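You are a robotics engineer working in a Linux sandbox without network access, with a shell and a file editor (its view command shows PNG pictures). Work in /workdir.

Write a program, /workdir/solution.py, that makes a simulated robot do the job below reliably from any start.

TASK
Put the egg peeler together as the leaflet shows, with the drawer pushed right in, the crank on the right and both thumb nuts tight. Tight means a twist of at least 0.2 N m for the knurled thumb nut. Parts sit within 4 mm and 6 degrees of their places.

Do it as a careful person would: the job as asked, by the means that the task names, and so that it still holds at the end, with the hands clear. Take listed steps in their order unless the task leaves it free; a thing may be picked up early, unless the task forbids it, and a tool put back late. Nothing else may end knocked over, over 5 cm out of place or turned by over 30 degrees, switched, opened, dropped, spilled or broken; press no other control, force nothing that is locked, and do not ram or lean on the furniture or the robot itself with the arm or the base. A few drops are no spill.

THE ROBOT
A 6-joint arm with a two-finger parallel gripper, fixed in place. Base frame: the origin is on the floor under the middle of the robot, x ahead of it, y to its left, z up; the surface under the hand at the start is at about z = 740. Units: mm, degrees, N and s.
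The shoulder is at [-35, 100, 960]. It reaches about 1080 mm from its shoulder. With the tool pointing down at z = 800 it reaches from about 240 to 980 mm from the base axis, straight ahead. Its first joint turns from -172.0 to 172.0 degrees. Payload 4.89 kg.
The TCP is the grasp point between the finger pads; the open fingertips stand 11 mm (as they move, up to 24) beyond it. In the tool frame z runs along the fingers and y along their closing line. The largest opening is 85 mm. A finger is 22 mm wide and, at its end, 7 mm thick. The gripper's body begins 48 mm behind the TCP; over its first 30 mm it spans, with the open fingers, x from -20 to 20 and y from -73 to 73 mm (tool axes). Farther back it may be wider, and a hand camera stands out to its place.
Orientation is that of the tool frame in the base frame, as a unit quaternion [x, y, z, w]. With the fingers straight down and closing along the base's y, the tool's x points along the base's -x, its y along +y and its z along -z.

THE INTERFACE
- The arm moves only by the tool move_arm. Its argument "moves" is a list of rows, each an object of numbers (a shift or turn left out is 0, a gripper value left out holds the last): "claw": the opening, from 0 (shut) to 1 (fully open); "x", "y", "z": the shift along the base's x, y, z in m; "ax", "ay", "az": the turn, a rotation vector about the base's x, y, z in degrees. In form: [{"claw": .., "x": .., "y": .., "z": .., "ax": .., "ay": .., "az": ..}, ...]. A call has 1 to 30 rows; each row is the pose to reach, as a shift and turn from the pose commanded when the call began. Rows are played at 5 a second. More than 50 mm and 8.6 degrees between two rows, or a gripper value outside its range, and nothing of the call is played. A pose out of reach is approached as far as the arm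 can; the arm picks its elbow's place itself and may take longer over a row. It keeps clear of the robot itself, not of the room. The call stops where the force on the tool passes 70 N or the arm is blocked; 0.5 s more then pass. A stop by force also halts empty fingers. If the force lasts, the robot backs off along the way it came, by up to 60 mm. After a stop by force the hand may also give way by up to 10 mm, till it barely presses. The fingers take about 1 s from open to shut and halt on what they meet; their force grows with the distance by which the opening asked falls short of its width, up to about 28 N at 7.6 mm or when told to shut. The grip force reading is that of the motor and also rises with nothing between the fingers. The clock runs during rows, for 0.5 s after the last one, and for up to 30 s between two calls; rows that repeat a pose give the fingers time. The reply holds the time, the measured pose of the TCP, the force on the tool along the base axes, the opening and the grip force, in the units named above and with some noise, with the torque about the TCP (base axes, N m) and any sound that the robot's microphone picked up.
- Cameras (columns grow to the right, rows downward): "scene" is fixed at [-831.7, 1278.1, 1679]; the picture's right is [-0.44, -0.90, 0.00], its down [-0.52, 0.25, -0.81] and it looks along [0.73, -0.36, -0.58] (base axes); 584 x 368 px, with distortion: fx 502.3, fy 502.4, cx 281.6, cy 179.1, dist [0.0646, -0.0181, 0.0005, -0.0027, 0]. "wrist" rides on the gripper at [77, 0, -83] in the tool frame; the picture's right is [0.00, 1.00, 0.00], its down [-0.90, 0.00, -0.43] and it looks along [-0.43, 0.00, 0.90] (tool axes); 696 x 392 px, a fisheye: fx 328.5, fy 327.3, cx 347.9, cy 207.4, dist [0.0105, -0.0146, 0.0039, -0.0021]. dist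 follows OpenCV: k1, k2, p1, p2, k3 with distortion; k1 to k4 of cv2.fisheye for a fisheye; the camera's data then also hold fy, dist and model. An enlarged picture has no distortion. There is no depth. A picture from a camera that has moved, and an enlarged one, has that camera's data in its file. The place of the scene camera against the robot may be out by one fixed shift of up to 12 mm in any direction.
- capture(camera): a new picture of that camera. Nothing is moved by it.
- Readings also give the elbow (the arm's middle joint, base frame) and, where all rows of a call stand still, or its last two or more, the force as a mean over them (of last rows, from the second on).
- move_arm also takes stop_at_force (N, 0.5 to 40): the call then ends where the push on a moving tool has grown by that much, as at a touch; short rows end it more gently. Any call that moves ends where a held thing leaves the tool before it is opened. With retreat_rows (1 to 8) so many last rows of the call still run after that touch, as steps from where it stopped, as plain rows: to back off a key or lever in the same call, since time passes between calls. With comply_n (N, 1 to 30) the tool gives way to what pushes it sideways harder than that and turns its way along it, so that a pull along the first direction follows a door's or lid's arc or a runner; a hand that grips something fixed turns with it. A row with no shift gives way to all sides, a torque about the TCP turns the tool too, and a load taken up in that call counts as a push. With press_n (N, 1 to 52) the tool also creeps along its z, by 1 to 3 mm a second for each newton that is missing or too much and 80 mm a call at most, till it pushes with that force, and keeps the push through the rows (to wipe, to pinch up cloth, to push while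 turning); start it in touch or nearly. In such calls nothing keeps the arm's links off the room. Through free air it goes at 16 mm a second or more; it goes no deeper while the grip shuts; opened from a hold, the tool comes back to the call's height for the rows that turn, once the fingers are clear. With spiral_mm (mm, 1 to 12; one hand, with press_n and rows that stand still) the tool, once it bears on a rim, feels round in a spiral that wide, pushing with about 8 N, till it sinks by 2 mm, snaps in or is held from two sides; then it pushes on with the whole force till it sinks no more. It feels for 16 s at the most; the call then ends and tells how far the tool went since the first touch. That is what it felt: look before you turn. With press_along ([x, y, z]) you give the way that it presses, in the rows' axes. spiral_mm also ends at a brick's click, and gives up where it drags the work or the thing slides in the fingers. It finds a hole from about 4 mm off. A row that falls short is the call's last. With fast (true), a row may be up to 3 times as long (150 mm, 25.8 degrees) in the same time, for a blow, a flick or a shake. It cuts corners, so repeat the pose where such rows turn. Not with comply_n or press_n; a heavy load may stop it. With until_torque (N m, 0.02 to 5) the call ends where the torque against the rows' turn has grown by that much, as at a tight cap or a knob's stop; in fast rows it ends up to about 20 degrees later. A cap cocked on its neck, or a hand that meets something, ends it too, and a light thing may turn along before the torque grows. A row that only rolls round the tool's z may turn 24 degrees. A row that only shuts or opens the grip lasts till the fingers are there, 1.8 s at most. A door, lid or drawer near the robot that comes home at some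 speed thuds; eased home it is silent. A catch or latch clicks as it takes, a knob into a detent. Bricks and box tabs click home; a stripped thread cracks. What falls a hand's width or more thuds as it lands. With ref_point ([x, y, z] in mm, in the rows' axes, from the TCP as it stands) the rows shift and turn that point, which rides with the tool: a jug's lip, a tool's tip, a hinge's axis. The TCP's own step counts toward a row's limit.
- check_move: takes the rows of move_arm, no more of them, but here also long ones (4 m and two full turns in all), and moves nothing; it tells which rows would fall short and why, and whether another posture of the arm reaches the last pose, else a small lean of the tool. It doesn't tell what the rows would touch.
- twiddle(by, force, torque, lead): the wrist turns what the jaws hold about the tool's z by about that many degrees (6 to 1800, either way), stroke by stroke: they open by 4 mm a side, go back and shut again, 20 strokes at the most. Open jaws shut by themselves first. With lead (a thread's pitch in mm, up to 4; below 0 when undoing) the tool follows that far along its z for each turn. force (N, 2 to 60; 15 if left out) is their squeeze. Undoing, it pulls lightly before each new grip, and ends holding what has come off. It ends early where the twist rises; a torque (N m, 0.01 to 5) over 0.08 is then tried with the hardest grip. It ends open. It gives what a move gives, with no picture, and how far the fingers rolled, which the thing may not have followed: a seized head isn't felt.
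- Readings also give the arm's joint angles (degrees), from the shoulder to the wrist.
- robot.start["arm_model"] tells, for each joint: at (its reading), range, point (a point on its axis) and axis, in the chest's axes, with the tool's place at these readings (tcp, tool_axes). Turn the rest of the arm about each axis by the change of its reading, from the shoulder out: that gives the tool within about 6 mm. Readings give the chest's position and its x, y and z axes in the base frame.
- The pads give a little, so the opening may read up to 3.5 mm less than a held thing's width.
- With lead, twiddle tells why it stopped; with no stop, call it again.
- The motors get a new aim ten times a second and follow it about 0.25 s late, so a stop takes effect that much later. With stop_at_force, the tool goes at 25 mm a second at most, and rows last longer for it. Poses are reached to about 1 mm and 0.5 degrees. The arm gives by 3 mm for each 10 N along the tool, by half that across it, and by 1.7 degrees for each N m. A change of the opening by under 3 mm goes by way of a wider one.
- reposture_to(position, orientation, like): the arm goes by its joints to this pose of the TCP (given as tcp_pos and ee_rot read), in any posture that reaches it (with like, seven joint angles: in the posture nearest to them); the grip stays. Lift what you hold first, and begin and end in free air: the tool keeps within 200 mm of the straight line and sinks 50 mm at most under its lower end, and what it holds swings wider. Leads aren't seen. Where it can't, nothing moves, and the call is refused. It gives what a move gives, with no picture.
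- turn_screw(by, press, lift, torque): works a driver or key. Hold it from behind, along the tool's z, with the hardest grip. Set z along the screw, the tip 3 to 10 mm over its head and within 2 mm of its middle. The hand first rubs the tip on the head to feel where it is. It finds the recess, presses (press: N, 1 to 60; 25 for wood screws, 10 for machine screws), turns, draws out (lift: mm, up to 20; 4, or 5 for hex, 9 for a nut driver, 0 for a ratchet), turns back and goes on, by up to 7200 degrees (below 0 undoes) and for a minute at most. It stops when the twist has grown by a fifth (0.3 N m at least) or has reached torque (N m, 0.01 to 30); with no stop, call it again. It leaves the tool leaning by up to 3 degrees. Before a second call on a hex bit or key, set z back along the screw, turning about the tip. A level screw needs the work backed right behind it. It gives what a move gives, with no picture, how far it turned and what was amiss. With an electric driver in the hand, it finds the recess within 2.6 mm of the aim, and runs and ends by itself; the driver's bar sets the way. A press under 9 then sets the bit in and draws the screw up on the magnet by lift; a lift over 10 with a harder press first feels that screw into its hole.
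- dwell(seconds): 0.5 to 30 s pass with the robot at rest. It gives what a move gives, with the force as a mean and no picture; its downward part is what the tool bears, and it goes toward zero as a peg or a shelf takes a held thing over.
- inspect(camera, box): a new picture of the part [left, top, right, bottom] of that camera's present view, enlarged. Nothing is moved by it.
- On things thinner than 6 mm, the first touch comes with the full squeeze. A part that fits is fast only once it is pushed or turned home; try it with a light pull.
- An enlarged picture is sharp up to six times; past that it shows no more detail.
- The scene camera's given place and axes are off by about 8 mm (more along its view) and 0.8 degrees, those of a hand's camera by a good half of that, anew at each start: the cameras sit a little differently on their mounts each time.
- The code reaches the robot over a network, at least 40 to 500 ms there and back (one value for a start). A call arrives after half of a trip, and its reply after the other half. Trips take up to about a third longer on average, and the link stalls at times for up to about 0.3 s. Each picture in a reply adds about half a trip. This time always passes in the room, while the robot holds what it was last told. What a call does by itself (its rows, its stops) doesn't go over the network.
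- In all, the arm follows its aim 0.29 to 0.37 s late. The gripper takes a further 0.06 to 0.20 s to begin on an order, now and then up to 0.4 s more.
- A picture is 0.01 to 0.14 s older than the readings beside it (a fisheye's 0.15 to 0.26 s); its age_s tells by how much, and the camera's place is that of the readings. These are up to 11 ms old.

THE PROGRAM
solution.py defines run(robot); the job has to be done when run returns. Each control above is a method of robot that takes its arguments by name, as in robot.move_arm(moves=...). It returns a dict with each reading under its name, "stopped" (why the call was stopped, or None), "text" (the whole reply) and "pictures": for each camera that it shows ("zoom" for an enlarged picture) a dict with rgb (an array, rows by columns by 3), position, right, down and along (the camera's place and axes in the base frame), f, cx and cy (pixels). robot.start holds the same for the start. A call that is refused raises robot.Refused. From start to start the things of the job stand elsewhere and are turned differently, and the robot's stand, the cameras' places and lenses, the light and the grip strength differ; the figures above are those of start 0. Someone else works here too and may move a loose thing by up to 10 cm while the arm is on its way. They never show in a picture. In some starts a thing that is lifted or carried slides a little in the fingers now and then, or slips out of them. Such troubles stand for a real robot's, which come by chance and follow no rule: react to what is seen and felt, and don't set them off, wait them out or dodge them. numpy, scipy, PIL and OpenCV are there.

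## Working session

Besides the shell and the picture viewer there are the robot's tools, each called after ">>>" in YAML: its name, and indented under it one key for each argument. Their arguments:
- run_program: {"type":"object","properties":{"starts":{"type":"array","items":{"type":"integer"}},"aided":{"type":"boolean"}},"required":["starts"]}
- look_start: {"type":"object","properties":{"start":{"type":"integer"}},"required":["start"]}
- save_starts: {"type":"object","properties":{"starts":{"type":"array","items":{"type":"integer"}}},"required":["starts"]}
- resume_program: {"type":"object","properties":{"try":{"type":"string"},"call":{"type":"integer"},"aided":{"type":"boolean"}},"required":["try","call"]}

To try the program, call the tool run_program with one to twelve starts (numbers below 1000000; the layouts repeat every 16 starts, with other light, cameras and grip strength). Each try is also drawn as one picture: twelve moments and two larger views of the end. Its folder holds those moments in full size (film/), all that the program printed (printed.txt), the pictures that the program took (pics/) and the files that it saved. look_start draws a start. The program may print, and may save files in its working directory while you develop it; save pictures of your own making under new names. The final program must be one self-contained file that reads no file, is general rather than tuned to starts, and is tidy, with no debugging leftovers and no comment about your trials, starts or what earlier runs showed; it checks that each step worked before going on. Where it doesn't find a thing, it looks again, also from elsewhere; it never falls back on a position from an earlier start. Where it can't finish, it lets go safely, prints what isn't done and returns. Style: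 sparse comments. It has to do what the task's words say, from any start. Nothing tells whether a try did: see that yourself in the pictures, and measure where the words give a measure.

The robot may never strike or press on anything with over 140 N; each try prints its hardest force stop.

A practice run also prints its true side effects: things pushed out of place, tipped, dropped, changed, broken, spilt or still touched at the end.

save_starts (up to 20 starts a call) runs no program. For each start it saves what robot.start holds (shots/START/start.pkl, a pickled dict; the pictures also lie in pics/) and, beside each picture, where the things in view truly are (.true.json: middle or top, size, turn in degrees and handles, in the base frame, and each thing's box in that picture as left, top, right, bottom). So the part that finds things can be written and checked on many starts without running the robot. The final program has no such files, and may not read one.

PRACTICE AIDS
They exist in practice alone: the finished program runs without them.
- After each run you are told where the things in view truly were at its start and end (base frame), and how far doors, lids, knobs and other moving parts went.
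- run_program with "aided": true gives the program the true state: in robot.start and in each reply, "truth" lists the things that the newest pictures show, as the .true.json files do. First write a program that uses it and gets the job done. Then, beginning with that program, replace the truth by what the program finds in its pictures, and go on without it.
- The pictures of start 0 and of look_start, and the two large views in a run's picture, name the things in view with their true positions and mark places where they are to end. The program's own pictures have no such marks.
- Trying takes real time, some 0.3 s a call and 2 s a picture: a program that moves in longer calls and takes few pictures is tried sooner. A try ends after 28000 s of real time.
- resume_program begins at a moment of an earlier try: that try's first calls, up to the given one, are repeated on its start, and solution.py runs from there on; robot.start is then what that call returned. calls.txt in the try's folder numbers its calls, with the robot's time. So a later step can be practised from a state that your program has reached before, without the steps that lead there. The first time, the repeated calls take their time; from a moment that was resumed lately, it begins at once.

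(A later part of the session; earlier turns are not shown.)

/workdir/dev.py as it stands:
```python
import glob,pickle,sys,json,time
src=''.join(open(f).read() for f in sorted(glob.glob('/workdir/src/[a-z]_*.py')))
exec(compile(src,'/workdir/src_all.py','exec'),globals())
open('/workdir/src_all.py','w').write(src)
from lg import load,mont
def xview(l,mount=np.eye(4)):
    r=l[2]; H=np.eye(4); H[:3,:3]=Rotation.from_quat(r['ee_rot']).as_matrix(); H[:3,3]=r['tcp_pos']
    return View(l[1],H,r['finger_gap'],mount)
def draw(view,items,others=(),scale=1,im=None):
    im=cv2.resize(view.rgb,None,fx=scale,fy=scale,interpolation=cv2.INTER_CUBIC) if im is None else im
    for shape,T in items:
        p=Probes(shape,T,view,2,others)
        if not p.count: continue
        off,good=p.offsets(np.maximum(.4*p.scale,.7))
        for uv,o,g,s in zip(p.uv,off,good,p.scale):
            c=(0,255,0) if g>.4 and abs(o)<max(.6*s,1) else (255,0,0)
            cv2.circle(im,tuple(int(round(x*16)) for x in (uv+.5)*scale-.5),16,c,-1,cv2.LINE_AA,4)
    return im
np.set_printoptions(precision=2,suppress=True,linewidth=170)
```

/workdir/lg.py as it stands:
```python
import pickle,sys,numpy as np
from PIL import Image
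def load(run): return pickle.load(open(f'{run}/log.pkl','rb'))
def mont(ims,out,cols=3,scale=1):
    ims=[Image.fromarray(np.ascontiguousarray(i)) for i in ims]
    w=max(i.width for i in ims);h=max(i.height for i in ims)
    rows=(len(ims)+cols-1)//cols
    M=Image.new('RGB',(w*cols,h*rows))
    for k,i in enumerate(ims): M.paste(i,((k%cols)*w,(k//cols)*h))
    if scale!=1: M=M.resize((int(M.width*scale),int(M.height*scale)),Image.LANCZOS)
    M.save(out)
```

>>> run_program:
  starts: [16,19,20,26]
  aided: true

```text
start 16: the program ran to its end; ended at 82 s after 49 calls; force stops 0; side effects: none; picture: runs/008_start16/film.png
truly, at the start (base frame, mm): egg peeler frame middle [332.0, 825.0, 817.0], turned -172.0 degrees; shell drawer middle [150.0, 631.0, 757.0], turned -71.0 degrees; rubber roller middle [-31.0, 820.0, 761.0], turned 47.0 degrees; rubber roller middle [16.0, 776.0, 761.0], turned 47.0 degrees; feed spiral with crank middle [-72.0, 925.0, 752.0], turned 44.0 degrees; bearing bar middle [273.0, 522.0, 748.0], turned -50.0 degrees; bearing bar middle [307.0, 456.0, 748.0], turned 107.0 degrees; copper spray pipe middle [432.0, 404.0, 790.0], turned 57.0 degrees; water funnel middle [578.0, 619.0, 773.0], turned 8.0 degrees; splash guard middle [510.0, 355.0, 783.0], turned 57.0 degrees; knurled thumb nut middle [368.0, 619.0, 747.0], turned 16.0 degrees; knurled thumb nut middle [369.0, 522.0, 747.0], turned -46.0 degrees; drying stand middle [470.0, 380.0, 752.0], turned -33.0 degrees
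truly, at the end (base frame, mm): egg peeler frame middle [332.0, 825.0, 817.0], turned -172.0 degrees; shell drawer middle [150.0, 631.0, 757.0], turned -71.0 degrees; rubber roller middle [-31.0, 820.0, 761.0], turned 47.0 degrees; rubber roller middle [16.0, 776.0, 761.0], turned 47.0 degrees; feed spiral with crank middle [-72.0, 925.0, 752.0], turned 44.0 degrees; bearing bar middle [307.0, 456.0, 748.0], turned 107.0 degrees; copper spray pipe middle [432.0, 404.0, 790.0], turned 57.0 degrees; water funnel middle [578.0, 619.0, 773.0], turned 8.0 degrees; splash guard middle [510.0, 355.0, 783.0], turned 57.0 degrees; knurled thumb nut middle [368.0, 619.0, 747.0], turned 16.0 degrees; roller rest middle [-7.0, 798.0, 749.0], turned -43.0 degrees; leaflet middle [179.0, 1205.0, 873.0], turned -49.0 degrees
survey 3.9 [ 0.29 -0.57  0.25  0.06 -0.12 -0.1 ] [18.6, 7.4, 0.0, 93.0, 81.2, 94.8, -13.5]
survey 6.4 [-0.53  1.3   0.21 -0.04  0.16  0.17] [44.9, 7.9, 0.0, 92.5, 80.7, 94.6, -12.8]
survey 8.9 [ 0.  0. -0. -0. -0. -0.] [70.6, 7.7, 0.0, 93.0, 81.2, 94.7, -13.5]
survey 11.4 [ 0.52 -0.11 -0.88  0.09 -0.13  0.04] [96.7, 7.4, 0.0, 92.7, 80.9, 94.8, -13.1]
survey 14.3 [ 0. -0.  0. -0.  0.  0.] [98.0, 43.7, 0.0, 40.0, 71.7, 91.9, -9.5]
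survey 17.2 [-0.72  0.16 -0.25 -0.02  0.06 -0.12] [74.0, 43.6, 0.0, 40.5, 72.2, 91.9, -9.8]
survey 20.1 [ 0.08  0.61  0.56 -0.01  0.02 -0.07] [50.1, 43.1, 0.0, 41.6, 72.9, 92.1, -9.5]
survey 23.0 [-0.2  -0.68  0.8   0.05 -0.12 -0.17] [26.0, 43.0, 0.0, 41.8, 73.2, 92.1, -9.7]
calib 27.9 [-0.97 -0.47 -0.81 -0.13  0.02  0.21] [49.7, 34.2, 0.0, 76.4, 125.8, 63.9, 121.8]
calib 32.5 [ 0.28 -0.87 -0.25  0.    0.    0.05] [62.3, 61.7, 0.0, 18.2, 79.9, 90.0, 65.6]
calib 36.6 [ 1.01  0.8  -0.2   0.23 -0.04  0.26] [62.4, 47.4, 0.0, 34.2, 86.6, 89.4, -9.0]
calib 38.9 [-0.74 -0.43  0.31  0.08  0.16  0.02] [61.9, 43.1, 0.0, 59.5, 117.3, 87.6, -9.5]
calib 43.4 [ 0.75  1.05 -0.   -0.1   0.03  0.18] [63.5, 61.6, 0.0, 18.5, 80.0, 90.0, -83.0]
splash guard 47.9 [ 0.12 -0.78 -1.11  0.03 -0.14  0.19] [26.4, 17.3, 0.0, 102.2, 120.2, 91.5, -30.4]
copper spray pipe 50.5 [ 0.99  0.28 -0.27 -0.02 -0.16  0.21] [35.0, 17.0, 0.0, 98.8, 111.2, 91.9, -21.7]
water funnel 53.8 [ 0.54  0.67  0.28  0.07 -0.03  0.2 ] [41.1, 54.9, 0.0, 37.4, 87.4, 90.9, -8.8]
knurled thumb nut 57.4 [-0.33  0.32 -1.15  0.04 -0.21  0.21] [47.4, 23.9, 0.0, 89.9, 109.1, 91.1, -11.7]
bearing bar 60.9 [ 1.   -0.89 -0.16  0.14  0.22 -0.03] [44.4, 12.2, 0.0, 107.3, 114.8, 87.7, 27.3]
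knurled thumb nut 64.5 [-0.  0.  0.  0.  0. -0.] [52.9, 34.5, 0.0, 73.5, 103.3, 91.2, -10.6]
bearing bar 67.6 [-0.87  0.47 -0.41 -0.21  0.11 -0.04] [53.0, 18.9, 0.0, 98.3, 112.2, 88.4, 12.9]
shell drawer 71.8 [-0.5  -1.01 -0.3   0.02  0.12  0.01] [71.9, 27.7, 0.0, 83.9, 107.4, 93.2, -37.0]
rubber roller 75.7 [-1.28 -0.57  0.08  0.01  0.1   0.02] [81.4, 46.8, 0.0, 52.7, 95.2, 87.1, 34.4]
rubber roller 78.5 [-1.2   0.71  0.9   0.01  0.11  0.02] [85.2, 55.9, 0.0, 36.0, 87.9, 86.9, 38.1]
feed spiral with crank 81.4 [-1.21  0.18 -0.09  0.09  0.09  0.06] [87.3, 64.2, 0.0, 21.8, 92.1, 84.7, 43.3]

start 19: the program ran to its end; ended at 77 s after 49 calls; force stops 0; side effects: none; picture: runs/008_start19/film.png
truly, at the start (base frame, mm): egg peeler frame middle [406.0, 815.0, 817.0], turned -44.0 degrees; shell drawer middle [231.0, 594.0, 757.0], turned -39.0 degrees; rubber roller middle [68.0, 828.0, 761.0], turned 72.0 degrees; rubber roller middle [313.0, 699.0, 755.0], turned 132.0 degrees; feed spiral with crank middle [-28.0, 930.0, 752.0], turned 38.0 degrees; bearing bar middle [348.0, 468.0, 748.0], turned 129.0 degrees; bearing bar middle [394.0, 388.0, 748.0], turned -31.0 degrees; copper spray pipe middle [583.0, 471.0, 790.0], turned 47.0 degrees; water funnel middle [592.0, 809.0, 773.0], turned 142.0 degrees; splash guard middle [651.0, 409.0, 783.0], turned 47.0 degrees; knurled thumb nut middle [509.0, 672.0, 747.0], turned 21.0 degrees; knurled thumb nut middle [426.0, 533.0, 747.0], turned -36.0 degrees; funnel block middle [516.0, 587.0, 750.0], turned -45.0 degrees; drying stand middle [616.0, 441.0, 752.0], turned -43.0 degrees
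truly, at the end (base frame, mm): egg peeler frame middle [406.0, 815.0, 817.0], turned -44.0 degrees; shell drawer middle [231.0, 594.0, 757.0], turned -39.0 degrees; rubber roller middle [68.0, 828.0, 761.0], turned 72.0 degrees; rubber roller middle [313.0, 699.0, 755.0], turned 132.0 degrees; feed spiral with crank middle [-28.0, 930.0, 752.0], turned 38.0 degrees; bearing bar middle [348.0, 468.0, 748.0], turned 129.0 degrees; bearing bar middle [394.0, 388.0, 748.0], turned -31.0 degrees; copper spray pipe middle [583.0, 471.0, 790.0], turned 47.0 degrees; water funnel middle [592.0, 809.0, 773.0], turned 142.0 degrees; splash guard middle [651.0, 409.0, 783.0], turned 47.0 degrees; knurled thumb nut middle [509.0, 672.0, 747.0], turned 21.0 degrees; knurled thumb nut middle [426.0, 533.0, 747.0], turned -36.0 degrees; roller rest middle [98.0, 818.0, 749.0], turned -18.0 degrees; leaflet middle [163.0, 1153.0, 873.0], turned -47.0 degrees
survey 3.7 [ 0.15 -0.98 -0.51 -0.06  0.05  0.09] [19.5, 7.7, 0.0, 92.5, 80.7, 94.8, -13.2]
survey 5.9 [-0.25  1.33  0.63  0.01  0.13 -0.13] [45.8, 7.7, 0.0, 92.7, 80.8, 94.7, -13.2]
survey 8.2 [-0.79 -0.5  -1.56  0.01 -0.02  0.03] [71.6, 7.8, 0.0, 92.3, 80.6, 94.8, -13.1]
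survey 10.5 [-0.  0.  0.  0. -0.  0.] [97.9, 7.5, 0.0, 93.0, 81.0, 94.7, -12.9]
survey 13.2 [-0.  0.  0.  0. -0.  0.] [98.9, 43.9, 0.0, 39.9, 72.1, 92.2, -9.8]
survey 15.8 [ 0. -0. -0.  0. -0. -0.] [74.8, 42.4, 0.0, 43.0, 73.6, 92.0, -9.4]
survey 18.5 [-1.23  0.09 -0.16 -0.08  0.07 -0.13] [50.9, 43.9, 0.0, 40.2, 72.0, 91.9, -9.8]
survey 21.1 [ 0.29 -0.95 -0.69 -0.11  0.11 -0.02] [26.7, 43.2, 0.0, 41.2, 72.4, 91.9, -9.7]
calib 25.8 [-0.18  0.28 -0.25  0.11  0.26 -0.11] [45.4, 36.6, 0.0, 72.5, 124.5, 63.6, 121.9]
calib 30.1 [ 0.33  0.55 -0.5  -0.07 -0.07  0.02] [57.4, 55.8, 0.0, 31.1, 91.9, 89.2, 65.4]
calib 33.8 [-0.02  0.38 -0.69 -0.02  0.03 -0.18] [57.7, 52.2, 0.0, 25.2, 82.3, 89.2, -9.4]
calib 35.6 [ 0.94  0.04 -0.68 -0.01 -0.01 -0.19] [57.3, 45.4, 0.0, 55.4, 115.5, 87.5, -9.5]
calib 39.7 [-0.1   0.19 -0.52 -0.02  0.12  0.18] [58.6, 55.7, 0.0, 31.1, 91.8, 89.4, -83.1]
splash guard 44.2 [ 0.76  1.14 -0.36  0.02 -0.02  0.03] [25.0, 35.7, 0.0, 74.1, 110.1, 91.0, -21.9]
copper spray pipe 46.5 [-0.55 -0.38  0.32 -0.19 -0.19  0.02] [31.9, 37.4, 0.0, 67.7, 100.3, 91.1, -15.0]
bearing bar 49.4 [ 1.01  1.27 -0.43 -0.13 -0.07 -0.13] [35.9, 12.5, 0.0, 106.9, 114.9, 91.7, -23.2]
knurled thumb nut 52.3 [ 0.06 -0.65 -0.56  0.05 -0.16  0.04] [44.2, 28.9, 0.0, 82.3, 106.5, 91.1, -11.2]
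knurled thumb nut 55.2 [ 0.78 -0.17  0.43  0.1   0.12  0.24] [47.1, 54.1, 0.0, 38.8, 87.8, 90.9, -8.8]
water funnel 57.9 [-0.2   0.93 -0.35  0.09 -0.11  0.3 ] [47.9, 60.8, 0.0, 32.5, 108.2, 87.8, -8.2]
bearing bar 61.8 [ 0.  0.  0. -0. -0. -0.] [43.8, 17.4, 0.0, 100.3, 112.7, 89.6, 4.9]
rubber roller 66.3 [-0.25  1.06  0.41  0.07  0.04 -0.15] [62.8, 40.1, 0.0, 66.2, 104.5, 94.8, -69.4]
shell drawer 69.2 [-0.78  0.39  0.48  0.16  0.1   0.06] [65.2, 22.9, 0.0, 92.3, 114.1, 95.0, -75.7]
rubber roller 73.1 [ 0.82  1.13 -0.11  0.05 -0.   -0.18] [79.9, 59.1, 0.0, 29.3, 83.5, 89.4, 7.7]
feed spiral with crank 76.4 [ 0.95  1.03  0.79  0.01 -0.15 -0.03] [84.7, 63.0, 0.0, 24.6, 94.1, 84.7, 46.6]

start 20: the program ran to its end; ended at 77 s after 49 calls; force stops 0; side effects: none; picture: runs/008_start20/film.png
truly, at the start (base frame, mm): egg peeler frame middle [748.0, 383.0, 817.0], turned 48.0 degrees; shell drawer middle [527.0, 450.0, 757.0], turned -90.0 degrees; rubber roller middle [575.0, 742.0, 761.0], turned -9.0 degrees; rubber roller middle [565.0, 678.0, 761.0], turned -9.0 degrees; feed spiral with crank middle [579.0, 857.0, 752.0], turned 0.0 degrees; bearing bar middle [426.0, 409.0, 748.0], turned -4.0 degrees; bearing bar middle [499.0, 169.0, 748.0], turned -76.0 degrees; copper spray pipe middle [704.0, 85.0, 790.0], turned 7.0 degrees; water funnel middle [777.0, 191.0, 778.0], turned -103.0 degrees; splash guard middle [715.0, -6.0, 783.0], turned 7.0 degrees; knurled thumb nut middle [605.0, 214.0, 747.0], turned -18.0 degrees; knurled thumb nut middle [657.0, 174.0, 747.0], turned 84.0 degrees; drying stand middle [710.0, 40.0, 752.0], turned -83.0 degrees; funnel block middle [777.0, 191.0, 750.0], turned -103.0 degrees
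truly, at the end (base frame, mm): egg peeler frame middle [748.0, 383.0, 817.0], turned 48.0 degrees; shell drawer middle [527.0, 450.0, 757.0], turned -90.0 degrees; rubber roller middle [575.0, 742.0, 761.0], turned -9.0 degrees; rubber roller middle [565.0, 678.0, 761.0], turned -9.0 degrees; feed spiral with crank middle [579.0, 857.0, 752.0], turned 0.0 degrees; bearing bar middle [426.0, 409.0, 748.0], turned -4.0 degrees; bearing bar middle [499.0, 169.0, 748.0], turned -76.0 degrees; copper spray pipe middle [704.0, 85.0, 790.0], turned 7.0 degrees; water funnel middle [777.0, 191.0, 778.0], turned -103.0 degrees; splash guard middle [715.0, -6.0, 783.0], turned 7.0 degrees; knurled thumb nut middle [605.0, 214.0, 747.0], turned -18.0 degrees; roller rest middle [570.0, 710.0, 749.0], turned -99.0 degrees; leaflet middle [882.0, 767.0, 873.0], turned -91.0 degrees
survey 3.2 [ 0.03 -0.44 -0.31  0.07 -0.03  0.05] [-19.6, 7.6, 0.0, 92.7, 81.0, 94.9, -13.1]
survey 5.6 [-0.65 -0.33  1.04 -0.13 -0.02 -0.09] [6.3, 7.7, 0.0, 92.9, 81.1, 94.6, -13.6]
survey 8.0 [1.15 0.98 0.1  0.14 0.   0.  ] [32.6, 7.4, 0.0, 92.9, 80.9, 94.9, -13.0]
survey 10.4 [0.13 0.76 1.15 0.12 0.2  0.03] [58.6, 7.7, 0.0, 92.9, 80.9, 94.9, -12.9]
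survey 13.3 [-1.25  1.54  0.5  -0.02  0.11 -0.03] [59.9, 43.6, 0.0, 40.8, 72.4, 91.9, -9.6]
survey 16.2 [ 1.32 -1.55 -0.07 -0.05 -0.18 -0.28] [35.6, 42.7, 0.0, 42.1, 73.2, 92.0, -10.0]
survey 19.0 [ 0.1  -1.47  1.18 -0.13 -0.19  0.13] [11.5, 42.9, 0.0, 42.1, 73.3, 91.9, -9.6]
survey 21.8 [ 0.06  1.68  0.01  0.04  0.26 -0.07] [-12.1, 43.5, 0.0, 40.8, 72.2, 92.1, -9.4]
calib 26.6 [ 0.95 -0.31 -0.24  0.08  0.06  0.12] [4.4, 24.1, 0.0, 91.8, 129.7, 63.0, 118.8]
calib 30.9 [-0.39 -0.17  0.18 -0.15  0.18  0.24] [18.5, 42.8, 0.0, 53.3, 96.2, 89.8, 64.6]
calib 34.7 [-0.39 -0.36 -0.76 -0.05  0.18  0.1 ] [19.6, 50.1, 0.0, 26.1, 71.1, 90.9, -9.4]
calib 36.9 [-0.14  1.16 -1.57 -0.09 -0.1   0.14] [18.1, 31.3, 0.0, 79.1, 125.3, 87.1, -10.5]
calib 41.2 [-0.47 -1.14 -1.02 -0.08  0.07 -0.02] [20.1, 43.1, 0.0, 52.6, 95.6, 90.1, -83.9]
splash guard 45.8 [-0.  0.  0.  0. -0.  0.] [-11.6, 27.8, 0.0, 86.5, 114.6, 90.4, -18.6]
copper spray pipe 48.4 [0. 0. 0. 0. 0. 0.] [-3.7, 29.7, 0.0, 80.3, 104.9, 91.0, -10.5]
water funnel 51.1 [-0.59  0.32 -0.17 -0.08 -0.08 -0.14] [5.1, 43.1, 0.0, 58.2, 96.4, 90.7, -10.0]
knurled thumb nut 54.0 [ 0.  0. -0. -0.  0.  0.] [4.3, 25.7, 0.0, 86.9, 107.8, 90.8, -11.9]
bearing bar 57.0 [-0.  0.  0. -0.  0. -0.] [5.8, 7.8, 0.0, 112.8, 115.3, 91.2, -8.5]
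knurled thumb nut 59.9 [-0.9   0.19  0.32  0.01 -0.11  0.16] [9.1, 21.4, 0.0, 93.8, 110.5, 91.0, -11.9]
shell drawer 63.9 [ 0.53  0.8   0.59 -0.    0.02  0.05] [34.9, 27.8, 0.0, 84.3, 109.3, 94.1, -54.9]
bearing bar 66.8 [ 1.39 -0.1   0.37 -0.12 -0.1   0.04] [37.0, 16.4, 0.0, 102.3, 115.3, 93.6, -48.9]
rubber roller 71.4 [ 0.74 -0.98 -1.09  0.13  0.04  0.15] [42.0, 58.5, 0.0, 30.7, 85.9, 86.2, 51.1]
rubber roller 73.9 [-0.99 -0.2  -0.28 -0.1  -0.04  0.12] [44.0, 64.8, 0.0, 19.9, 86.7, 85.0, 53.1]
feed spiral with crank 76.9 [ 0.19 -0.06 -0.43 -0.06 -0.1  -0.06] [47.8, 61.7, 0.0, 31.8, 110.0, 82.6, 48.1]

start 26: the program ran to its end; ended at 80 s after 49 calls; force stops 0; side effects: none; picture: runs/008_start26/film.png
truly, at the start (base frame, mm): egg peeler frame middle [450.0, 803.0, 817.0], turned -134.0 degrees; shell drawer middle [287.0, 645.0, 757.0], turned -47.0 degrees; rubber roller middle [73.0, 793.0, 761.0], turned 70.0 degrees; rubber roller middle [133.0, 770.0, 761.0], turned 70.0 degrees; feed spiral with crank middle [15.0, 941.0, 752.0], turned 57.0 degrees; bearing bar middle [245.0, 519.0, 748.0], turned 35.0 degrees; copper spray pipe middle [603.0, 501.0, 790.0], turned 46.0 degrees; water funnel middle [563.0, 700.0, 773.0], turned 52.0 degrees; splash guard middle [669.0, 437.0, 783.0], turned 46.0 degrees; knurled thumb nut middle [490.0, 605.0, 747.0], turned 179.0 degrees; knurled thumb nut middle [458.0, 642.0, 747.0], turned 59.0 degrees
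truly, at the end (base frame, mm): egg peeler frame middle [450.0, 803.0, 817.0], turned -134.0 degrees; shell drawer middle [287.0, 645.0, 757.0], turned -47.0 degrees; rubber roller middle [73.0, 793.0, 761.0], turned 70.0 degrees; rubber roller middle [133.0, 770.0, 761.0], turned 70.0 degrees; feed spiral with crank middle [15.0, 941.0, 752.0], turned 57.0 degrees; bearing bar middle [245.0, 519.0, 748.0], turned 35.0 degrees; copper spray pipe middle [603.0, 501.0, 790.0], turned 46.0 degrees; splash guard middle [669.0, 437.0, 783.0], turned 46.0 degrees; knurled thumb nut middle [490.0, 605.0, 747.0], turned 179.0 degrees; knurled thumb nut middle [458.0, 642.0, 747.0], turned 59.0 degrees; roller rest middle [103.0, 782.0, 749.0], turned -20.0 degrees; leaflet middle [293.0, 1094.0, 873.0], turned -54.0 degrees
survey 5.4 [-0.01 -0.5  -0.16 -0.03 -0.05  0.07] [15.5, 7.6, 0.0, 92.8, 81.0, 94.7, -13.2]
survey 7.8 [-0.26 -0.57 -0.59  0.03 -0.11  0.12] [41.6, 7.6, 0.0, 92.6, 81.0, 94.8, -13.1]
survey 10.2 [ 0.69 -0.26  0.57  0.11  0.06  0.03] [67.7, 7.6, 0.0, 92.9, 80.9, 95.0, -13.1]
survey 12.6 [ 0. -0. -0. -0. -0. -0.] [93.9, 7.9, 0.0, 92.4, 80.8, 94.7, -13.0]
survey 15.4 [-0.  0.  0.  0.  0. -0.] [94.7, 43.0, 0.0, 42.1, 73.1, 92.0, -9.7]
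survey 18.2 [ 0.45  0.62 -0.77 -0.08  0.04  0.03] [71.0, 43.2, 0.0, 41.0, 72.2, 91.9, -9.4]
survey 21.0 [-0. -0.  0.  0.  0. -0.] [47.0, 43.1, 0.0, 41.0, 72.5, 92.0, -9.5]
survey 23.8 [-0.05 -0.32 -0.52 -0.05  0.09 -0.02] [22.9, 43.4, 0.0, 40.8, 72.2, 91.9, -9.7]
calib 28.6 [-0.91  0.58  0.66  0.03  0.04  0.1 ] [42.7, 37.7, 0.0, 70.8, 124.0, 63.9, 122.4]
calib 33.0 [ 0.64 -0.51  1.02 -0.01  0.03 -0.08] [54.5, 57.6, 0.0, 27.9, 90.4, 89.1, 65.4]
calib 36.9 [-0.32 -0.43  0.73 -0.06 -0.05  0.1 ] [54.8, 54.8, 0.0, 20.5, 80.3, 89.1, -9.1]
calib 38.9 [-0.23  0.13  0.68  0.14  0.03  0.1 ] [54.6, 46.9, 0.0, 52.8, 114.5, 87.7, -9.1]
calib 43.1 [ 0.05  0.27  0.51  0.08  0.05 -0.23] [55.8, 57.7, 0.0, 27.7, 90.4, 89.3, -83.5]
bearing bar 48.5 [ 0.03 -0.28  0.38 -0.13  0.03 -0.09] [20.1, 48.2, 0.0, 50.7, 93.9, 90.5, -7.0]
splash guard 51.5 [-0.18  0.76  0.19  0.22  0.14  0.15] [26.3, 40.2, 0.0, 66.3, 106.7, 91.1, -19.5]
copper spray pipe 54.1 [ 0.  0.  0. -0. -0. -0.] [33.0, 42.6, 0.0, 58.9, 96.5, 91.1, -12.9]
water funnel 57.4 [ 0.  0.  0. -0.  0. -0.] [45.5, 60.0, 0.0, 28.1, 88.1, 90.2, -8.8]
knurled thumb nut 60.2 [-0.11  0.56  0.54 -0.09  0.04  0.14] [44.8, 42.4, 0.0, 60.0, 97.4, 90.8, -9.6]
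knurled thumb nut 62.9 [ 0.  0.  0. -0. -0. -0.] [48.3, 44.4, 0.0, 56.7, 96.2, 90.8, -9.9]
bearing bar 66.9 [ 0.  0.  0.  0. -0. -0.] [60.5, 16.1, 0.0, 102.9, 117.2, 94.6, -64.5]
shell drawer 69.8 [ 0. -0.  0.  0. -0.  0.] [62.1, 31.3, 0.0, 79.2, 108.9, 94.6, -70.8]
rubber roller 73.6 [ 0.  0. -0.  0. -0. -0.] [74.6, 47.8, 0.0, 50.1, 92.9, 89.4, 4.6]
rubber roller 76.2 [ 0.38 -0.78  0.51 -0.01  0.01 -0.01] [78.8, 51.0, 0.0, 44.8, 90.9, 89.2, 8.8]
feed spiral with crank 79.4 [-0.26 -0.3   0.58  0.04  0.06  0.16] [82.3, 58.2, 0.0, 35.3, 103.5, 85.2, 25.5]
```

```bash
ls /workdir/runs
```

```text
002_start6
003_start6
004_start6
005_start6
006_start6
007_start6
008_start16
008_start19
008_start20
008_start26
```

```bash
cd /workdir; sed -i "/^        print(name, arm.reading/d" x/collect.py; cat src/[a-z]_*.py x/collect.py > solution.py
cat > t1.py <<'EOF'
from dev import *
log,tr=load('runs/008_start26')
mont([l[1]['rgb'] for l in log if l[0]=='survey'],'v/a.png',2)
mont([l[1]['rgb'] for l in log if l[0]!='survey'],'v/b.png',6,.45)
EOF
python t1.py
```

```text
(no output)
```

>>> run_program:
  starts: [17,18,21,22,23,24,25,27,28,29,30,31]
  aided: true

```text
start 17: the program ran to its end; ended at 86 s after 49 calls; force stops 0; side effects: none; picture: runs/009_start17/film.png
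truly, at the start (base frame, mm): egg peeler frame middle [427.0, 731.0, 817.0], turned 104.0 degrees; shell drawer middle [288.0, 546.0, 757.0], turned -33.0 degrees; rubber roller middle [123.0, 780.0, 761.0], turned 44.0 degrees; rubber roller middle [168.0, 734.0, 761.0], turned 44.0 degrees; feed spiral with crank middle [19.0, 872.0, 752.0], turned 45.0 degrees; bearing bar middle [364.0, 417.0, 748.0], turned -46.0 degrees; bearing bar middle [443.0, 423.0, 748.0], turned -47.0 degrees; copper spray pipe middle [521.0, 370.0, 790.0], turned 62.0 degrees; water funnel middle [659.0, 685.0, 773.0], turned 140.0 degrees; splash guard middle [602.0, 327.0, 783.0], turned 62.0 degrees; knurled thumb nut middle [431.0, 486.0, 747.0], turned -26.0 degrees; knurled thumb nut middle [512.0, 508.0, 747.0], turned -164.0 degrees
truly, at the end (base frame, mm): egg peeler frame middle [427.0, 731.0, 817.0], turned 104.0 degrees; shell drawer middle [288.0, 546.0, 757.0], turned -33.0 degrees; rubber roller middle [123.0, 780.0, 761.0], turned 44.0 degrees; rubber roller middle [168.0, 734.0, 761.0], turned 44.0 degrees; feed spiral with crank middle [19.0, 872.0, 752.0], turned 45.0 degrees; bearing bar middle [364.0, 417.0, 748.0], turned -46.0 degrees; bearing bar middle [443.0, 423.0, 748.0], turned -47.0 degrees; copper spray pipe middle [521.0, 370.0, 790.0], turned 62.0 degrees; water funnel middle [659.0, 685.0, 773.0], turned 140.0 degrees; splash guard middle [602.0, 327.0, 783.0], turned 62.0 degrees; knurled thumb nut middle [431.0, 486.0, 747.0], turned -26.0 degrees; knurled thumb nut middle [512.0, 508.0, 747.0], turned -164.0 degrees; roller rest middle [146.0, 757.0, 749.0], turned -46.0 degrees; leaflet middle [371.0, 1131.0, 873.0], turned -46.0 degrees

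start 18: the program ran to its end; ended at 90 s after 49 calls; force stops 0; side effects: none; picture: runs/009_start18/film.png
truly, at the start (base frame, mm): egg peeler frame middle [338.0, 764.0, 817.0], turned -104.0 degrees; shell drawer middle [109.0, 663.0, 757.0], turned 136.0 degrees; rubber roller middle [46.0, 937.0, 761.0], turned 50.0 degrees; rubber roller middle [94.0, 895.0, 761.0], turned 50.0 degrees; feed spiral with crank middle [-129.0, 946.0, 752.0], turned 64.0 degrees; bearing bar middle [266.0, 463.0, 748.0], turned -162.0 degrees; bearing bar middle [631.0, 365.0, 748.0], turned -78.0 degrees; copper spray pipe middle [424.0, 452.0, 790.0], turned 45.0 degrees; water funnel middle [453.0, 589.0, 778.0], turned -21.0 degrees; splash guard middle [489.0, 387.0, 783.0], turned 45.0 degrees; knurled thumb nut middle [283.0, 544.0, 747.0], turned 68.0 degrees; knurled thumb nut middle [366.0, 577.0, 747.0], turned -70.0 degrees; drying stand middle [456.0, 421.0, 752.0], turned -45.0 degrees; funnel block middle [453.0, 589.0, 750.0], turned -21.0 degrees
truly, at the end (base frame, mm): egg peeler frame middle [338.0, 764.0, 817.0], turned -104.0 degrees; shell drawer middle [109.0, 663.0, 757.0], turned 136.0 degrees; rubber roller middle [46.0, 937.0, 761.0], turned 50.0 degrees; rubber roller middle [94.0, 895.0, 761.0], turned 50.0 degrees; feed spiral with crank middle [-129.0, 946.0, 752.0], turned 64.0 degrees; bearing bar middle [266.0, 463.0, 748.0], turned -162.0 degrees; bearing bar middle [631.0, 365.0, 748.0], turned -78.0 degrees; copper spray pipe middle [424.0, 452.0, 790.0], turned 45.0 degrees; water funnel middle [453.0, 589.0, 778.0], turned -21.0 degrees; splash guard middle [489.0, 387.0, 783.0], turned 45.0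 degrees; knurled thumb nut middle [283.0, 544.0, 747.0], turned 68.0 degrees; knurled thumb nut middle [366.0, 577.0, 747.0], turned -70.0 degrees; roller rest middle [70.0, 916.0, 749.0], turned -40.0 degrees; leaflet middle [201.0, 1193.0, 873.0], turned -39.0 degrees

start 21: the program ran to its end; ended at 87 s after 49 calls; force stops 0; side effects: none; picture: runs/009_start21/film.png
truly, at the start (base frame, mm): egg peeler frame middle [309.0, 757.0, 817.0], turned -42.0 degrees; shell drawer middle [182.0, 612.0, 757.0], turned -44.0 degrees; rubber roller middle [123.0, 899.0, 761.0], turned 49.0 degrees; rubber roller middle [172.0, 858.0, 761.0], turned 49.0 degrees; feed spiral with crank middle [-56.0, 944.0, 752.0], turned 54.0 degrees; bearing bar middle [328.0, 454.0, 748.0], turned -44.0 degrees; bearing bar middle [279.0, 472.0, 748.0], turned -34.0 degrees; copper spray pipe middle [514.0, 467.0, 790.0], turned 37.0 degrees; water funnel middle [483.0, 671.0, 778.0], turned -58.0 degrees; splash guard middle [569.0, 394.0, 783.0], turned 37.0 degrees; knurled thumb nut middle [399.0, 572.0, 747.0], turned 104.0 degrees; knurled thumb nut middle [393.0, 462.0, 747.0], turned -46.0 degrees
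truly, at the end (base frame, mm): egg peeler frame middle [309.0, 757.0, 817.0], turned -42.0 degrees; shell drawer middle [182.0, 612.0, 757.0], turned -44.0 degrees; rubber roller middle [123.0, 899.0, 761.0], turned 49.0 degrees; rubber roller middle [172.0, 858.0, 761.0], turned 49.0 degrees; feed spiral with crank middle [-56.0, 944.0, 752.0], turned 54.0 degrees; copper spray pipe middle [514.0, 467.0, 790.0], turned 37.0 degrees; water funnel middle [483.0, 671.0, 778.0], turned -58.0 degrees; splash guard middle [569.0, 394.0, 783.0], turned 37.0 degrees; roller rest middle [148.0, 878.0, 749.0], turned -41.0 degrees; leaflet middle [242.0, 1184.0, 873.0], turned -59.0 degrees

start 22: the program ran to its end; ended at 80 s after 49 calls; force stops 0; side effects: none; picture: runs/009_start22/film.png
truly, at the start (base frame, mm): egg peeler frame middle [332.0, 728.0, 817.0], turned -89.0 degrees; shell drawer middle [48.0, 613.0, 757.0], turned 138.0 degrees; rubber roller middle [-54.0, 811.0, 761.0], turned 42.0 degrees; rubber roller middle [-11.0, 763.0, 761.0], turned 42.0 degrees; feed spiral with crank middle [-115.0, 912.0, 752.0], turned 33.0 degrees; bearing bar middle [237.0, 523.0, 748.0], turned -59.0 degrees; bearing bar middle [265.0, 419.0, 748.0], turned -36.0 degrees; copper spray pipe middle [449.0, 410.0, 790.0], turned 49.0 degrees; water funnel middle [440.0, 517.0, 778.0], turned -24.0 degrees; splash guard middle [518.0, 350.0, 783.0], turned 49.0 degrees; knurled thumb nut middle [320.0, 498.0, 747.0], turned -38.0 degrees; knurled thumb nut middle [386.0, 434.0, 747.0], turned -64.0 degrees; roller rest middle [-32.0, 787.0, 749.0], turned -48.0 degrees
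truly, at the end (base frame, mm): egg peeler frame middle [332.0, 728.0, 817.0], turned -89.0 degrees; shell drawer middle [48.0, 613.0, 757.0], turned 138.0 degrees; rubber roller middle [-54.0, 811.0, 761.0], turned 42.0 degrees; rubber roller middle [-11.0, 763.0, 761.0], turned 42.0 degrees; feed spiral with crank middle [-115.0, 912.0, 752.0], turned 33.0 degrees; bearing bar middle [237.0, 523.0, 748.0], turned -59.0 degrees; bearing bar middle [265.0, 419.0, 748.0], turned -36.0 degrees; copper spray pipe middle [449.0, 410.0, 790.0], turned 49.0 degrees; splash guard middle [518.0, 350.0, 783.0], turned 49.0 degrees; knurled thumb nut middle [320.0, 498.0, 747.0], turned -38.0 degrees; knurled thumb nut middle [386.0, 434.0, 747.0], turned -64.0 degrees; roller rest middle [-32.0, 787.0, 749.0], turned -48.0 degrees; leaflet middle [142.0, 1079.0, 873.0], turned -34.0 degrees

start 23: the program ran to its end; ended at 84 s after 49 calls; force stops 0; side effects: none; picture: runs/009_start23/film.png
truly, at the start (base frame, mm): egg peeler frame middle [301.0, 719.0, 817.0], turned -47.0 degrees; shell drawer middle [144.0, 581.0, 757.0], turned 24.0 degrees; rubber roller middle [7.0, 787.0, 761.0], turned 56.0 degrees; rubber roller middle [59.0, 751.0, 761.0], turned 56.0 degrees; feed spiral with crank middle [-98.0, 948.0, 752.0], turned 46.0 degrees; bearing bar middle [220.0, 440.0, 748.0], turned -64.0 degrees; bearing bar middle [296.0, 402.0, 748.0], turned -21.0 degrees; copper spray pipe middle [414.0, 371.0, 790.0], turned 52.0 degrees; water funnel middle [431.0, 580.0, 778.0], turned -37.0 degrees; splash guard middle [487.0, 314.0, 783.0], turned 52.0 degrees; knurled thumb nut middle [373.0, 515.0, 747.0], turned -108.0 degrees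; knurled thumb nut middle [481.0, 650.0, 747.0], turned -12.0 degrees; drying stand middle [450.0, 343.0, 752.0], turned -38.0 degrees; funnel block middle [431.0, 580.0, 750.0], turned -37.0 degrees
truly, at the end (base frame, mm): egg peeler frame middle [301.0, 719.0, 817.0], turned -47.0 degrees; shell drawer middle [144.0, 581.0, 757.0], turned 24.0 degrees; rubber roller middle [7.0, 787.0, 761.0], turned 56.0 degrees; rubber roller middle [59.0, 751.0, 761.0], turned 56.0 degrees; feed spiral with crank middle [-98.0, 948.0, 752.0], turned 46.0 degrees; bearing bar middle [220.0, 440.0, 748.0], turned -64.0 degrees; bearing bar middle [296.0, 402.0, 748.0], turned -21.0 degrees; copper spray pipe middle [414.0, 371.0, 790.0], turned 52.0 degrees; water funnel middle [431.0, 580.0, 778.0], turned -37.0 degrees; splash guard middle [487.0, 314.0, 783.0], turned 52.0 degrees; roller rest middle [33.0, 769.0, 749.0], turned -34.0 degrees; leaflet middle [205.0, 1141.0, 873.0], turned -49.0 degrees

start 24: the program ran to its end; ended at 91 s after 49 calls; force stops 0; side effects: none; picture: runs/009_start24/film.png
truly, at the start (base frame, mm): egg peeler frame middle [733.0, 422.0, 817.0], turned 9.0 degrees; shell drawer middle [452.0, 462.0, 757.0], turned -90.0 degrees; rubber roller middle [613.0, 703.0, 761.0], turned -19.0 degrees; rubber roller middle [592.0, 643.0, 761.0], turned -19.0 degrees; feed spiral with crank middle [566.0, 850.0, 752.0], turned 8.0 degrees; bearing bar middle [457.0, 299.0, 748.0], turned 127.0 degrees; bearing bar middle [602.0, -15.0, 748.0], turned -76.0 degrees; copper spray pipe middle [581.0, 135.0, 790.0], turned -1.0 degrees; water funnel middle [594.0, 266.0, 773.0], turned 7.0 degrees; splash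 guard middle [580.0, 43.0, 783.0], turned -1.0 degrees; knurled thumb nut middle [744.0, 277.0, 747.0], turned 57.0 degrees; knurled thumb nut middle [867.0, 246.0, 747.0], turned -117.0 degrees; drying stand middle [581.0, 90.0, 752.0], turned -91.0 degrees
truly, at the end (base frame, mm): egg peeler frame middle [733.0, 422.0, 817.0], turned 9.0 degrees; shell drawer middle [452.0, 462.0, 757.0], turned -90.0 degrees; rubber roller middle [613.0, 703.0, 761.0], turned -19.0 degrees; rubber roller middle [592.0, 643.0, 761.0], turned -19.0 degrees; feed spiral with crank middle [566.0, 850.0, 752.0], turned 8.0 degrees; bearing bar middle [457.0, 299.0, 748.0], turned 127.0 degrees; copper spray pipe middle [581.0, 135.0, 790.0], turned -1.0 degrees; water funnel middle [594.0, 266.0, 773.0], turned 7.0 degrees; splash guard middle [580.0, 43.0, 783.0], turned -1.0 degrees; roller rest middle [603.0, 673.0, 749.0], turned -109.0 degrees; leaflet middle [905.0, 778.0, 873.0], turned -84.0 degrees

start 25: the program ran to its end; ended at 75 s after 49 calls; force stops 0; side effects: none; picture: runs/009_start25/film.png
truly, at the start (base frame, mm): egg peeler frame middle [315.0, 767.0, 817.0], turned -58.0 degrees; shell drawer middle [178.0, 632.0, 757.0], turned -51.0 degrees; rubber roller middle [64.0, 884.0, 761.0], turned 51.0 degrees; rubber roller middle [114.0, 844.0, 761.0], turned 51.0 degrees; feed spiral with crank middle [-57.0, 949.0, 752.0], turned 62.0 degrees; bearing bar middle [340.0, 447.0, 748.0], turned -40.0 degrees; bearing bar middle [411.0, 416.0, 748.0], turned -52.0 degrees; copper spray pipe middle [559.0, 477.0, 790.0], turned 42.0 degrees; water funnel middle [452.0, 639.0, 773.0], turned -26.0 degrees; splash guard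 middle [621.0, 409.0, 783.0], turned 42.0 degrees; knurled thumb nut middle [353.0, 544.0, 747.0], turned -125.0 degrees; knurled thumb nut middle [416.0, 532.0, 747.0], turned -80.0 degrees; drying stand middle [589.0, 444.0, 752.0], turned -48.0 degrees; funnel block middle [516.0, 587.0, 750.0], turned -45.0 degrees
truly, at the end (base frame, mm): egg peeler frame middle [315.0, 767.0, 817.0], turned -58.0 degrees; shell drawer middle [178.0, 632.0, 757.0], turned -51.0 degrees; rubber roller middle [64.0, 884.0, 761.0], turned 51.0 degrees; rubber roller middle [114.0, 844.0, 761.0], turned 51.0 degrees; feed spiral with crank middle [-57.0, 949.0, 752.0], turned 62.0 degrees; bearing bar middle [340.0, 447.0, 748.0], turned -40.0 degrees; bearing bar middle [411.0, 416.0, 748.0], turned -52.0 degrees; copper spray pipe middle [559.0, 477.0, 790.0], turned 42.0 degrees; splash guard middle [621.0, 409.0, 783.0], turned 42.0 degrees; knurled thumb nut middle [353.0, 544.0, 747.0], turned -125.0 degrees; roller rest middle [89.0, 864.0, 749.0], turned -39.0 degrees; leaflet middle [292.0, 1094.0, 873.0], turned -49.0 degrees

start 27: the program ran to its end; ended at 76 s after 49 calls; force stops 0; side effects: none; picture: runs/009_start27/film.png
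truly, at the start (base frame, mm): egg peeler frame middle [424.0, 782.0, 817.0], turned 4.0 degrees; shell drawer middle [270.0, 556.0, 757.0], turned 134.0 degrees; rubber roller middle [60.0, 788.0, 761.0], turned 42.0 degrees; rubber roller middle [103.0, 740.0, 761.0], turned 42.0 degrees; feed spiral with crank middle [59.0, 945.0, 752.0], turned 42.0 degrees; bearing bar middle [349.0, 426.0, 748.0], turned -47.0 degrees; bearing bar middle [389.0, 377.0, 748.0], turned -44.0 degrees; copper spray pipe middle [563.0, 464.0, 790.0], turned 49.0 degrees; water funnel middle [667.0, 301.0, 773.0], turned -65.0 degrees; splash guard middle [633.0, 404.0, 783.0], turned 49.0 degrees; knurled thumb nut middle [483.0, 521.0, 747.0], turned -101.0 degrees; knurled thumb nut middle [506.0, 627.0, 747.0], turned -12.0 degrees
truly, at the end (base frame, mm): egg peeler frame middle [424.0, 782.0, 817.0], turned 4.0 degrees; shell drawer middle [270.0, 556.0, 757.0], turned 134.0 degrees; rubber roller middle [60.0, 788.0, 761.0], turned 42.0 degrees; rubber roller middle [103.0, 740.0, 761.0], turned 42.0 degrees; feed spiral with crank middle [59.0, 945.0, 752.0], turned 42.0 degrees; bearing bar middle [349.0, 426.0, 748.0], turned -47.0 degrees; bearing bar middle [389.0, 377.0, 748.0], turned -44.0 degrees; copper spray pipe middle [563.0, 464.0, 790.0], turned 49.0 degrees; water funnel middle [667.0, 301.0, 773.0], turned -65.0 degrees; splash guard middle [633.0, 404.0, 783.0], turned 49.0 degrees; knurled thumb nut middle [483.0, 521.0, 747.0], turned -101.0 degrees; knurled thumb nut middle [506.0, 627.0, 747.0], turned -12.0 degrees; roller rest middle [82.0, 764.0, 749.0], turned -48.0 degrees; leaflet middle [227.0, 1161.0, 873.0], turned -42.0 degrees

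start 28: the program ran to its end; ended at 83 s after 49 calls; force stops 0; side effects: none; picture: runs/009_start28/film.png
truly, at the start (base frame, mm): egg peeler frame middle [281.0, 754.0, 817.0], turned -44.0 degrees; shell drawer middle [227.0, 522.0, 757.0], turned -51.0 degrees; rubber roller middle [61.0, 860.0, 761.0], turned 46.0 degrees; rubber roller middle [107.0, 815.0, 761.0], turned 46.0 degrees; feed spiral with crank middle [-17.0, 965.0, 752.0], turned 69.0 degrees; bearing bar middle [297.0, 399.0, 748.0], turned 134.0 degrees; bearing bar middle [348.0, 389.0, 748.0], turned 140.0 degrees; copper spray pipe middle [455.0, 422.0, 790.0], turned 47.0 degrees; water funnel middle [516.0, 660.0, 773.0], turned 160.0 degrees; splash guard middle [523.0, 359.0, 783.0], turned 47.0 degrees; knurled thumb nut middle [346.0, 587.0, 747.0], turned -96.0 degrees; knurled thumb nut middle [446.0, 490.0, 747.0], turned 108.0 degrees; roller rest middle [84.0, 837.0, 749.0], turned -44.0 degrees
truly, at the end (base frame, mm): egg peeler frame middle [281.0, 754.0, 817.0], turned -44.0 degrees; shell drawer middle [227.0, 522.0, 757.0], turned -51.0 degrees; rubber roller middle [61.0, 860.0, 761.0], turned 46.0 degrees; rubber roller middle [107.0, 815.0, 761.0], turned 46.0 degrees; feed spiral with crank middle [-17.0, 965.0, 752.0], turned 69.0 degrees; bearing bar middle [297.0, 399.0, 748.0], turned 134.0 degrees; bearing bar middle [348.0, 389.0, 748.0], turned 140.0 degrees; copper spray pipe middle [455.0, 422.0, 790.0], turned 47.0 degrees; water funnel middle [516.0, 660.0, 773.0], turned 160.0 degrees; roller rest middle [84.0, 837.0, 749.0], turned -44.0 degrees; leaflet middle [227.0, 1131.0, 873.0], turned -41.0 degrees

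start 29: the program ran to its end; ended at 96 s after 49 calls; force stops 0; side effects: none; picture: runs/009_start29/film.png
truly, at the start (base frame, mm): egg peeler frame middle [273.0, 675.0, 817.0], turned -36.0 degrees; shell drawer middle [161.0, 514.0, 757.0], turned -45.0 degrees; rubber roller middle [78.0, 877.0, 761.0], turned 44.0 degrees; rubber roller middle [123.0, 831.0, 761.0], turned 44.0 degrees; feed spiral with crank middle [-4.0, 930.0, 752.0], turned 40.0 degrees; bearing bar middle [276.0, 383.0, 748.0], turned -95.0 degrees; bearing bar middle [366.0, 309.0, 748.0], turned -26.0 degrees; copper spray pipe middle [495.0, 321.0, 790.0], turned 48.0 degrees; water funnel middle [370.0, 494.0, 773.0], turned 97.0 degrees; splash guard middle [563.0, 259.0, 783.0], turned 48.0 degrees; knurled thumb nut middle [482.0, 623.0, 747.0], turned 165.0 degrees; knurled thumb nut middle [528.0, 596.0, 747.0], turned 128.0 degrees
truly, at the end (base frame, mm): egg peeler frame middle [273.0, 675.0, 817.0], turned -36.0 degrees; shell drawer middle [161.0, 514.0, 757.0], turned -45.0 degrees; rubber roller middle [78.0, 877.0, 761.0], turned 44.0 degrees; rubber roller middle [123.0, 831.0, 761.0], turned 44.0 degrees; feed spiral with crank middle [-4.0, 930.0, 752.0], turned 40.0 degrees; bearing bar middle [276.0, 383.0, 748.0], turned -95.0 degrees; bearing bar middle [366.0, 309.0, 748.0], turned -26.0 degrees; copper spray pipe middle [495.0, 321.0, 790.0], turned 48.0 degrees; water funnel middle [370.0, 494.0, 773.0], turned 97.0 degrees; splash guard middle [563.0, 259.0, 783.0], turned 48.0 degrees; knurled thumb nut middle [482.0, 623.0, 747.0], turned 165.0 degrees; knurled thumb nut middle [528.0, 596.0, 747.0], turned 128.0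 degrees; roller rest middle [101.0, 854.0, 749.0], turned -46.0 degrees; leaflet middle [210.0, 1125.0, 873.0], turned -47.0 degrees

start 30: the program ran to its end; ended at 78 s after 49 calls; force stops 0; side effects: none; picture: runs/009_start30/film.png
truly, at the start (base frame, mm): egg peeler frame middle [331.0, 700.0, 817.0], turned -47.0 degrees; shell drawer middle [168.0, 562.0, 757.0], turned -50.0 degrees; rubber roller middle [63.0, 818.0, 761.0], turned 62.0 degrees; rubber roller middle [119.0, 787.0, 761.0], turned 62.0 degrees; feed spiral with crank middle [-55.0, 898.0, 752.0], turned 33.0 degrees; bearing bar middle [559.0, 758.0, 748.0], turned -137.0 degrees; bearing bar middle [307.0, 398.0, 748.0], turned 131.0 degrees; copper spray pipe middle [493.0, 349.0, 790.0], turned 45.0 degrees; water funnel middle [366.0, 360.0, 773.0], turned -146.0 degrees; splash guard middle [558.0, 284.0, 783.0], turned 45.0 degrees; knurled thumb nut middle [415.0, 478.0, 747.0], turned 66.0 degrees; knurled thumb nut middle [386.0, 524.0, 747.0], turned -172.0 degrees; roller rest middle [91.0, 802.0, 749.0], turned -28.0 degrees
truly, at the end (base frame, mm): egg peeler frame middle [331.0, 700.0, 817.0], turned -47.0 degrees; shell drawer middle [168.0, 562.0, 757.0], turned -50.0 degrees; rubber roller middle [63.0, 818.0, 761.0], turned 62.0 degrees; rubber roller middle [119.0, 787.0, 761.0], turned 62.0 degrees; feed spiral with crank middle [-55.0, 898.0, 752.0], turned 33.0 degrees; bearing bar middle [559.0, 758.0, 748.0], turned -137.0 degrees; bearing bar middle [307.0, 398.0, 748.0], turned 131.0 degrees; copper spray pipe middle [493.0, 349.0, 790.0], turned 45.0 degrees; water funnel middle [366.0, 360.0, 773.0], turned -146.0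 degrees; splash guard middle [558.0, 284.0, 783.0], turned 45.0 degrees; knurled thumb nut middle [415.0, 478.0, 747.0], turned 66.0 degrees; knurled thumb nut middle [386.0, 524.0, 747.0], turned -172.0 degrees; roller rest middle [91.0, 802.0, 749.0], turned -28.0 degrees; leaflet middle [249.0, 1120.0, 873.0], turned -42.0 degrees

start 31: the program ran to its end; ended at 87 s after 49 calls; force stops 0; side effects: none; picture: runs/009_start31/film.png
truly, at the start (base frame, mm): egg peeler frame middle [361.0, 650.0, 817.0], turned 119.0 degrees; shell drawer middle [114.0, 543.0, 757.0], turned -49.0 degrees; rubber roller middle [18.0, 767.0, 761.0], turned 33.0 degrees; rubber roller middle [200.0, 758.0, 755.0], turned -137.0 degrees; feed spiral with crank middle [-82.0, 864.0, 752.0], turned 57.0 degrees; bearing bar middle [264.0, 390.0, 748.0], turned -117.0 degrees; bearing bar middle [367.0, 291.0, 748.0], turned 143.0 degrees; copper spray pipe middle [558.0, 404.0, 790.0], turned 47.0 degrees; water funnel middle [576.0, 685.0, 773.0], turned 81.0 degrees; splash guard middle [624.0, 341.0, 783.0], turned 47.0 degrees; knurled thumb nut middle [305.0, 458.0, 747.0], turned -85.0 degrees; knurled thumb nut middle [455.0, 394.0, 747.0], turned -20.0 degrees; funnel block middle [481.0, 481.0, 750.0], turned -45.0 degrees; drying stand middle [590.0, 373.0, 752.0], turned -43.0 degrees
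truly, at the end (base frame, mm): egg peeler frame middle [361.0, 650.0, 817.0], turned 119.0 degrees; shell drawer middle [114.0, 543.0, 757.0], turned -49.0 degrees; rubber roller middle [18.0, 767.0, 761.0], turned 33.0 degrees; rubber roller middle [200.0, 758.0, 755.0], turned -137.0 degrees; feed spiral with crank middle [-82.0, 864.0, 752.0], turned 57.0 degrees; bearing bar middle [264.0, 390.0, 748.0], turned -117.0 degrees; bearing bar middle [367.0, 291.0, 748.0], turned 143.0 degrees; copper spray pipe middle [558.0, 404.0, 790.0], turned 47.0 degrees; water funnel middle [576.0, 685.0, 773.0], turned 81.0 degrees; splash guard middle [624.0, 341.0, 783.0], turned 47.0 degrees; knurled thumb nut middle [305.0, 458.0, 747.0], turned -85.0 degrees; knurled thumb nut middle [455.0, 394.0, 747.0], turned -20.0 degrees; roller rest middle [36.0, 740.0, 749.0], turned -57.0 degrees; leaflet middle [158.0, 1083.0, 873.0], turned -44.0 degrees
```

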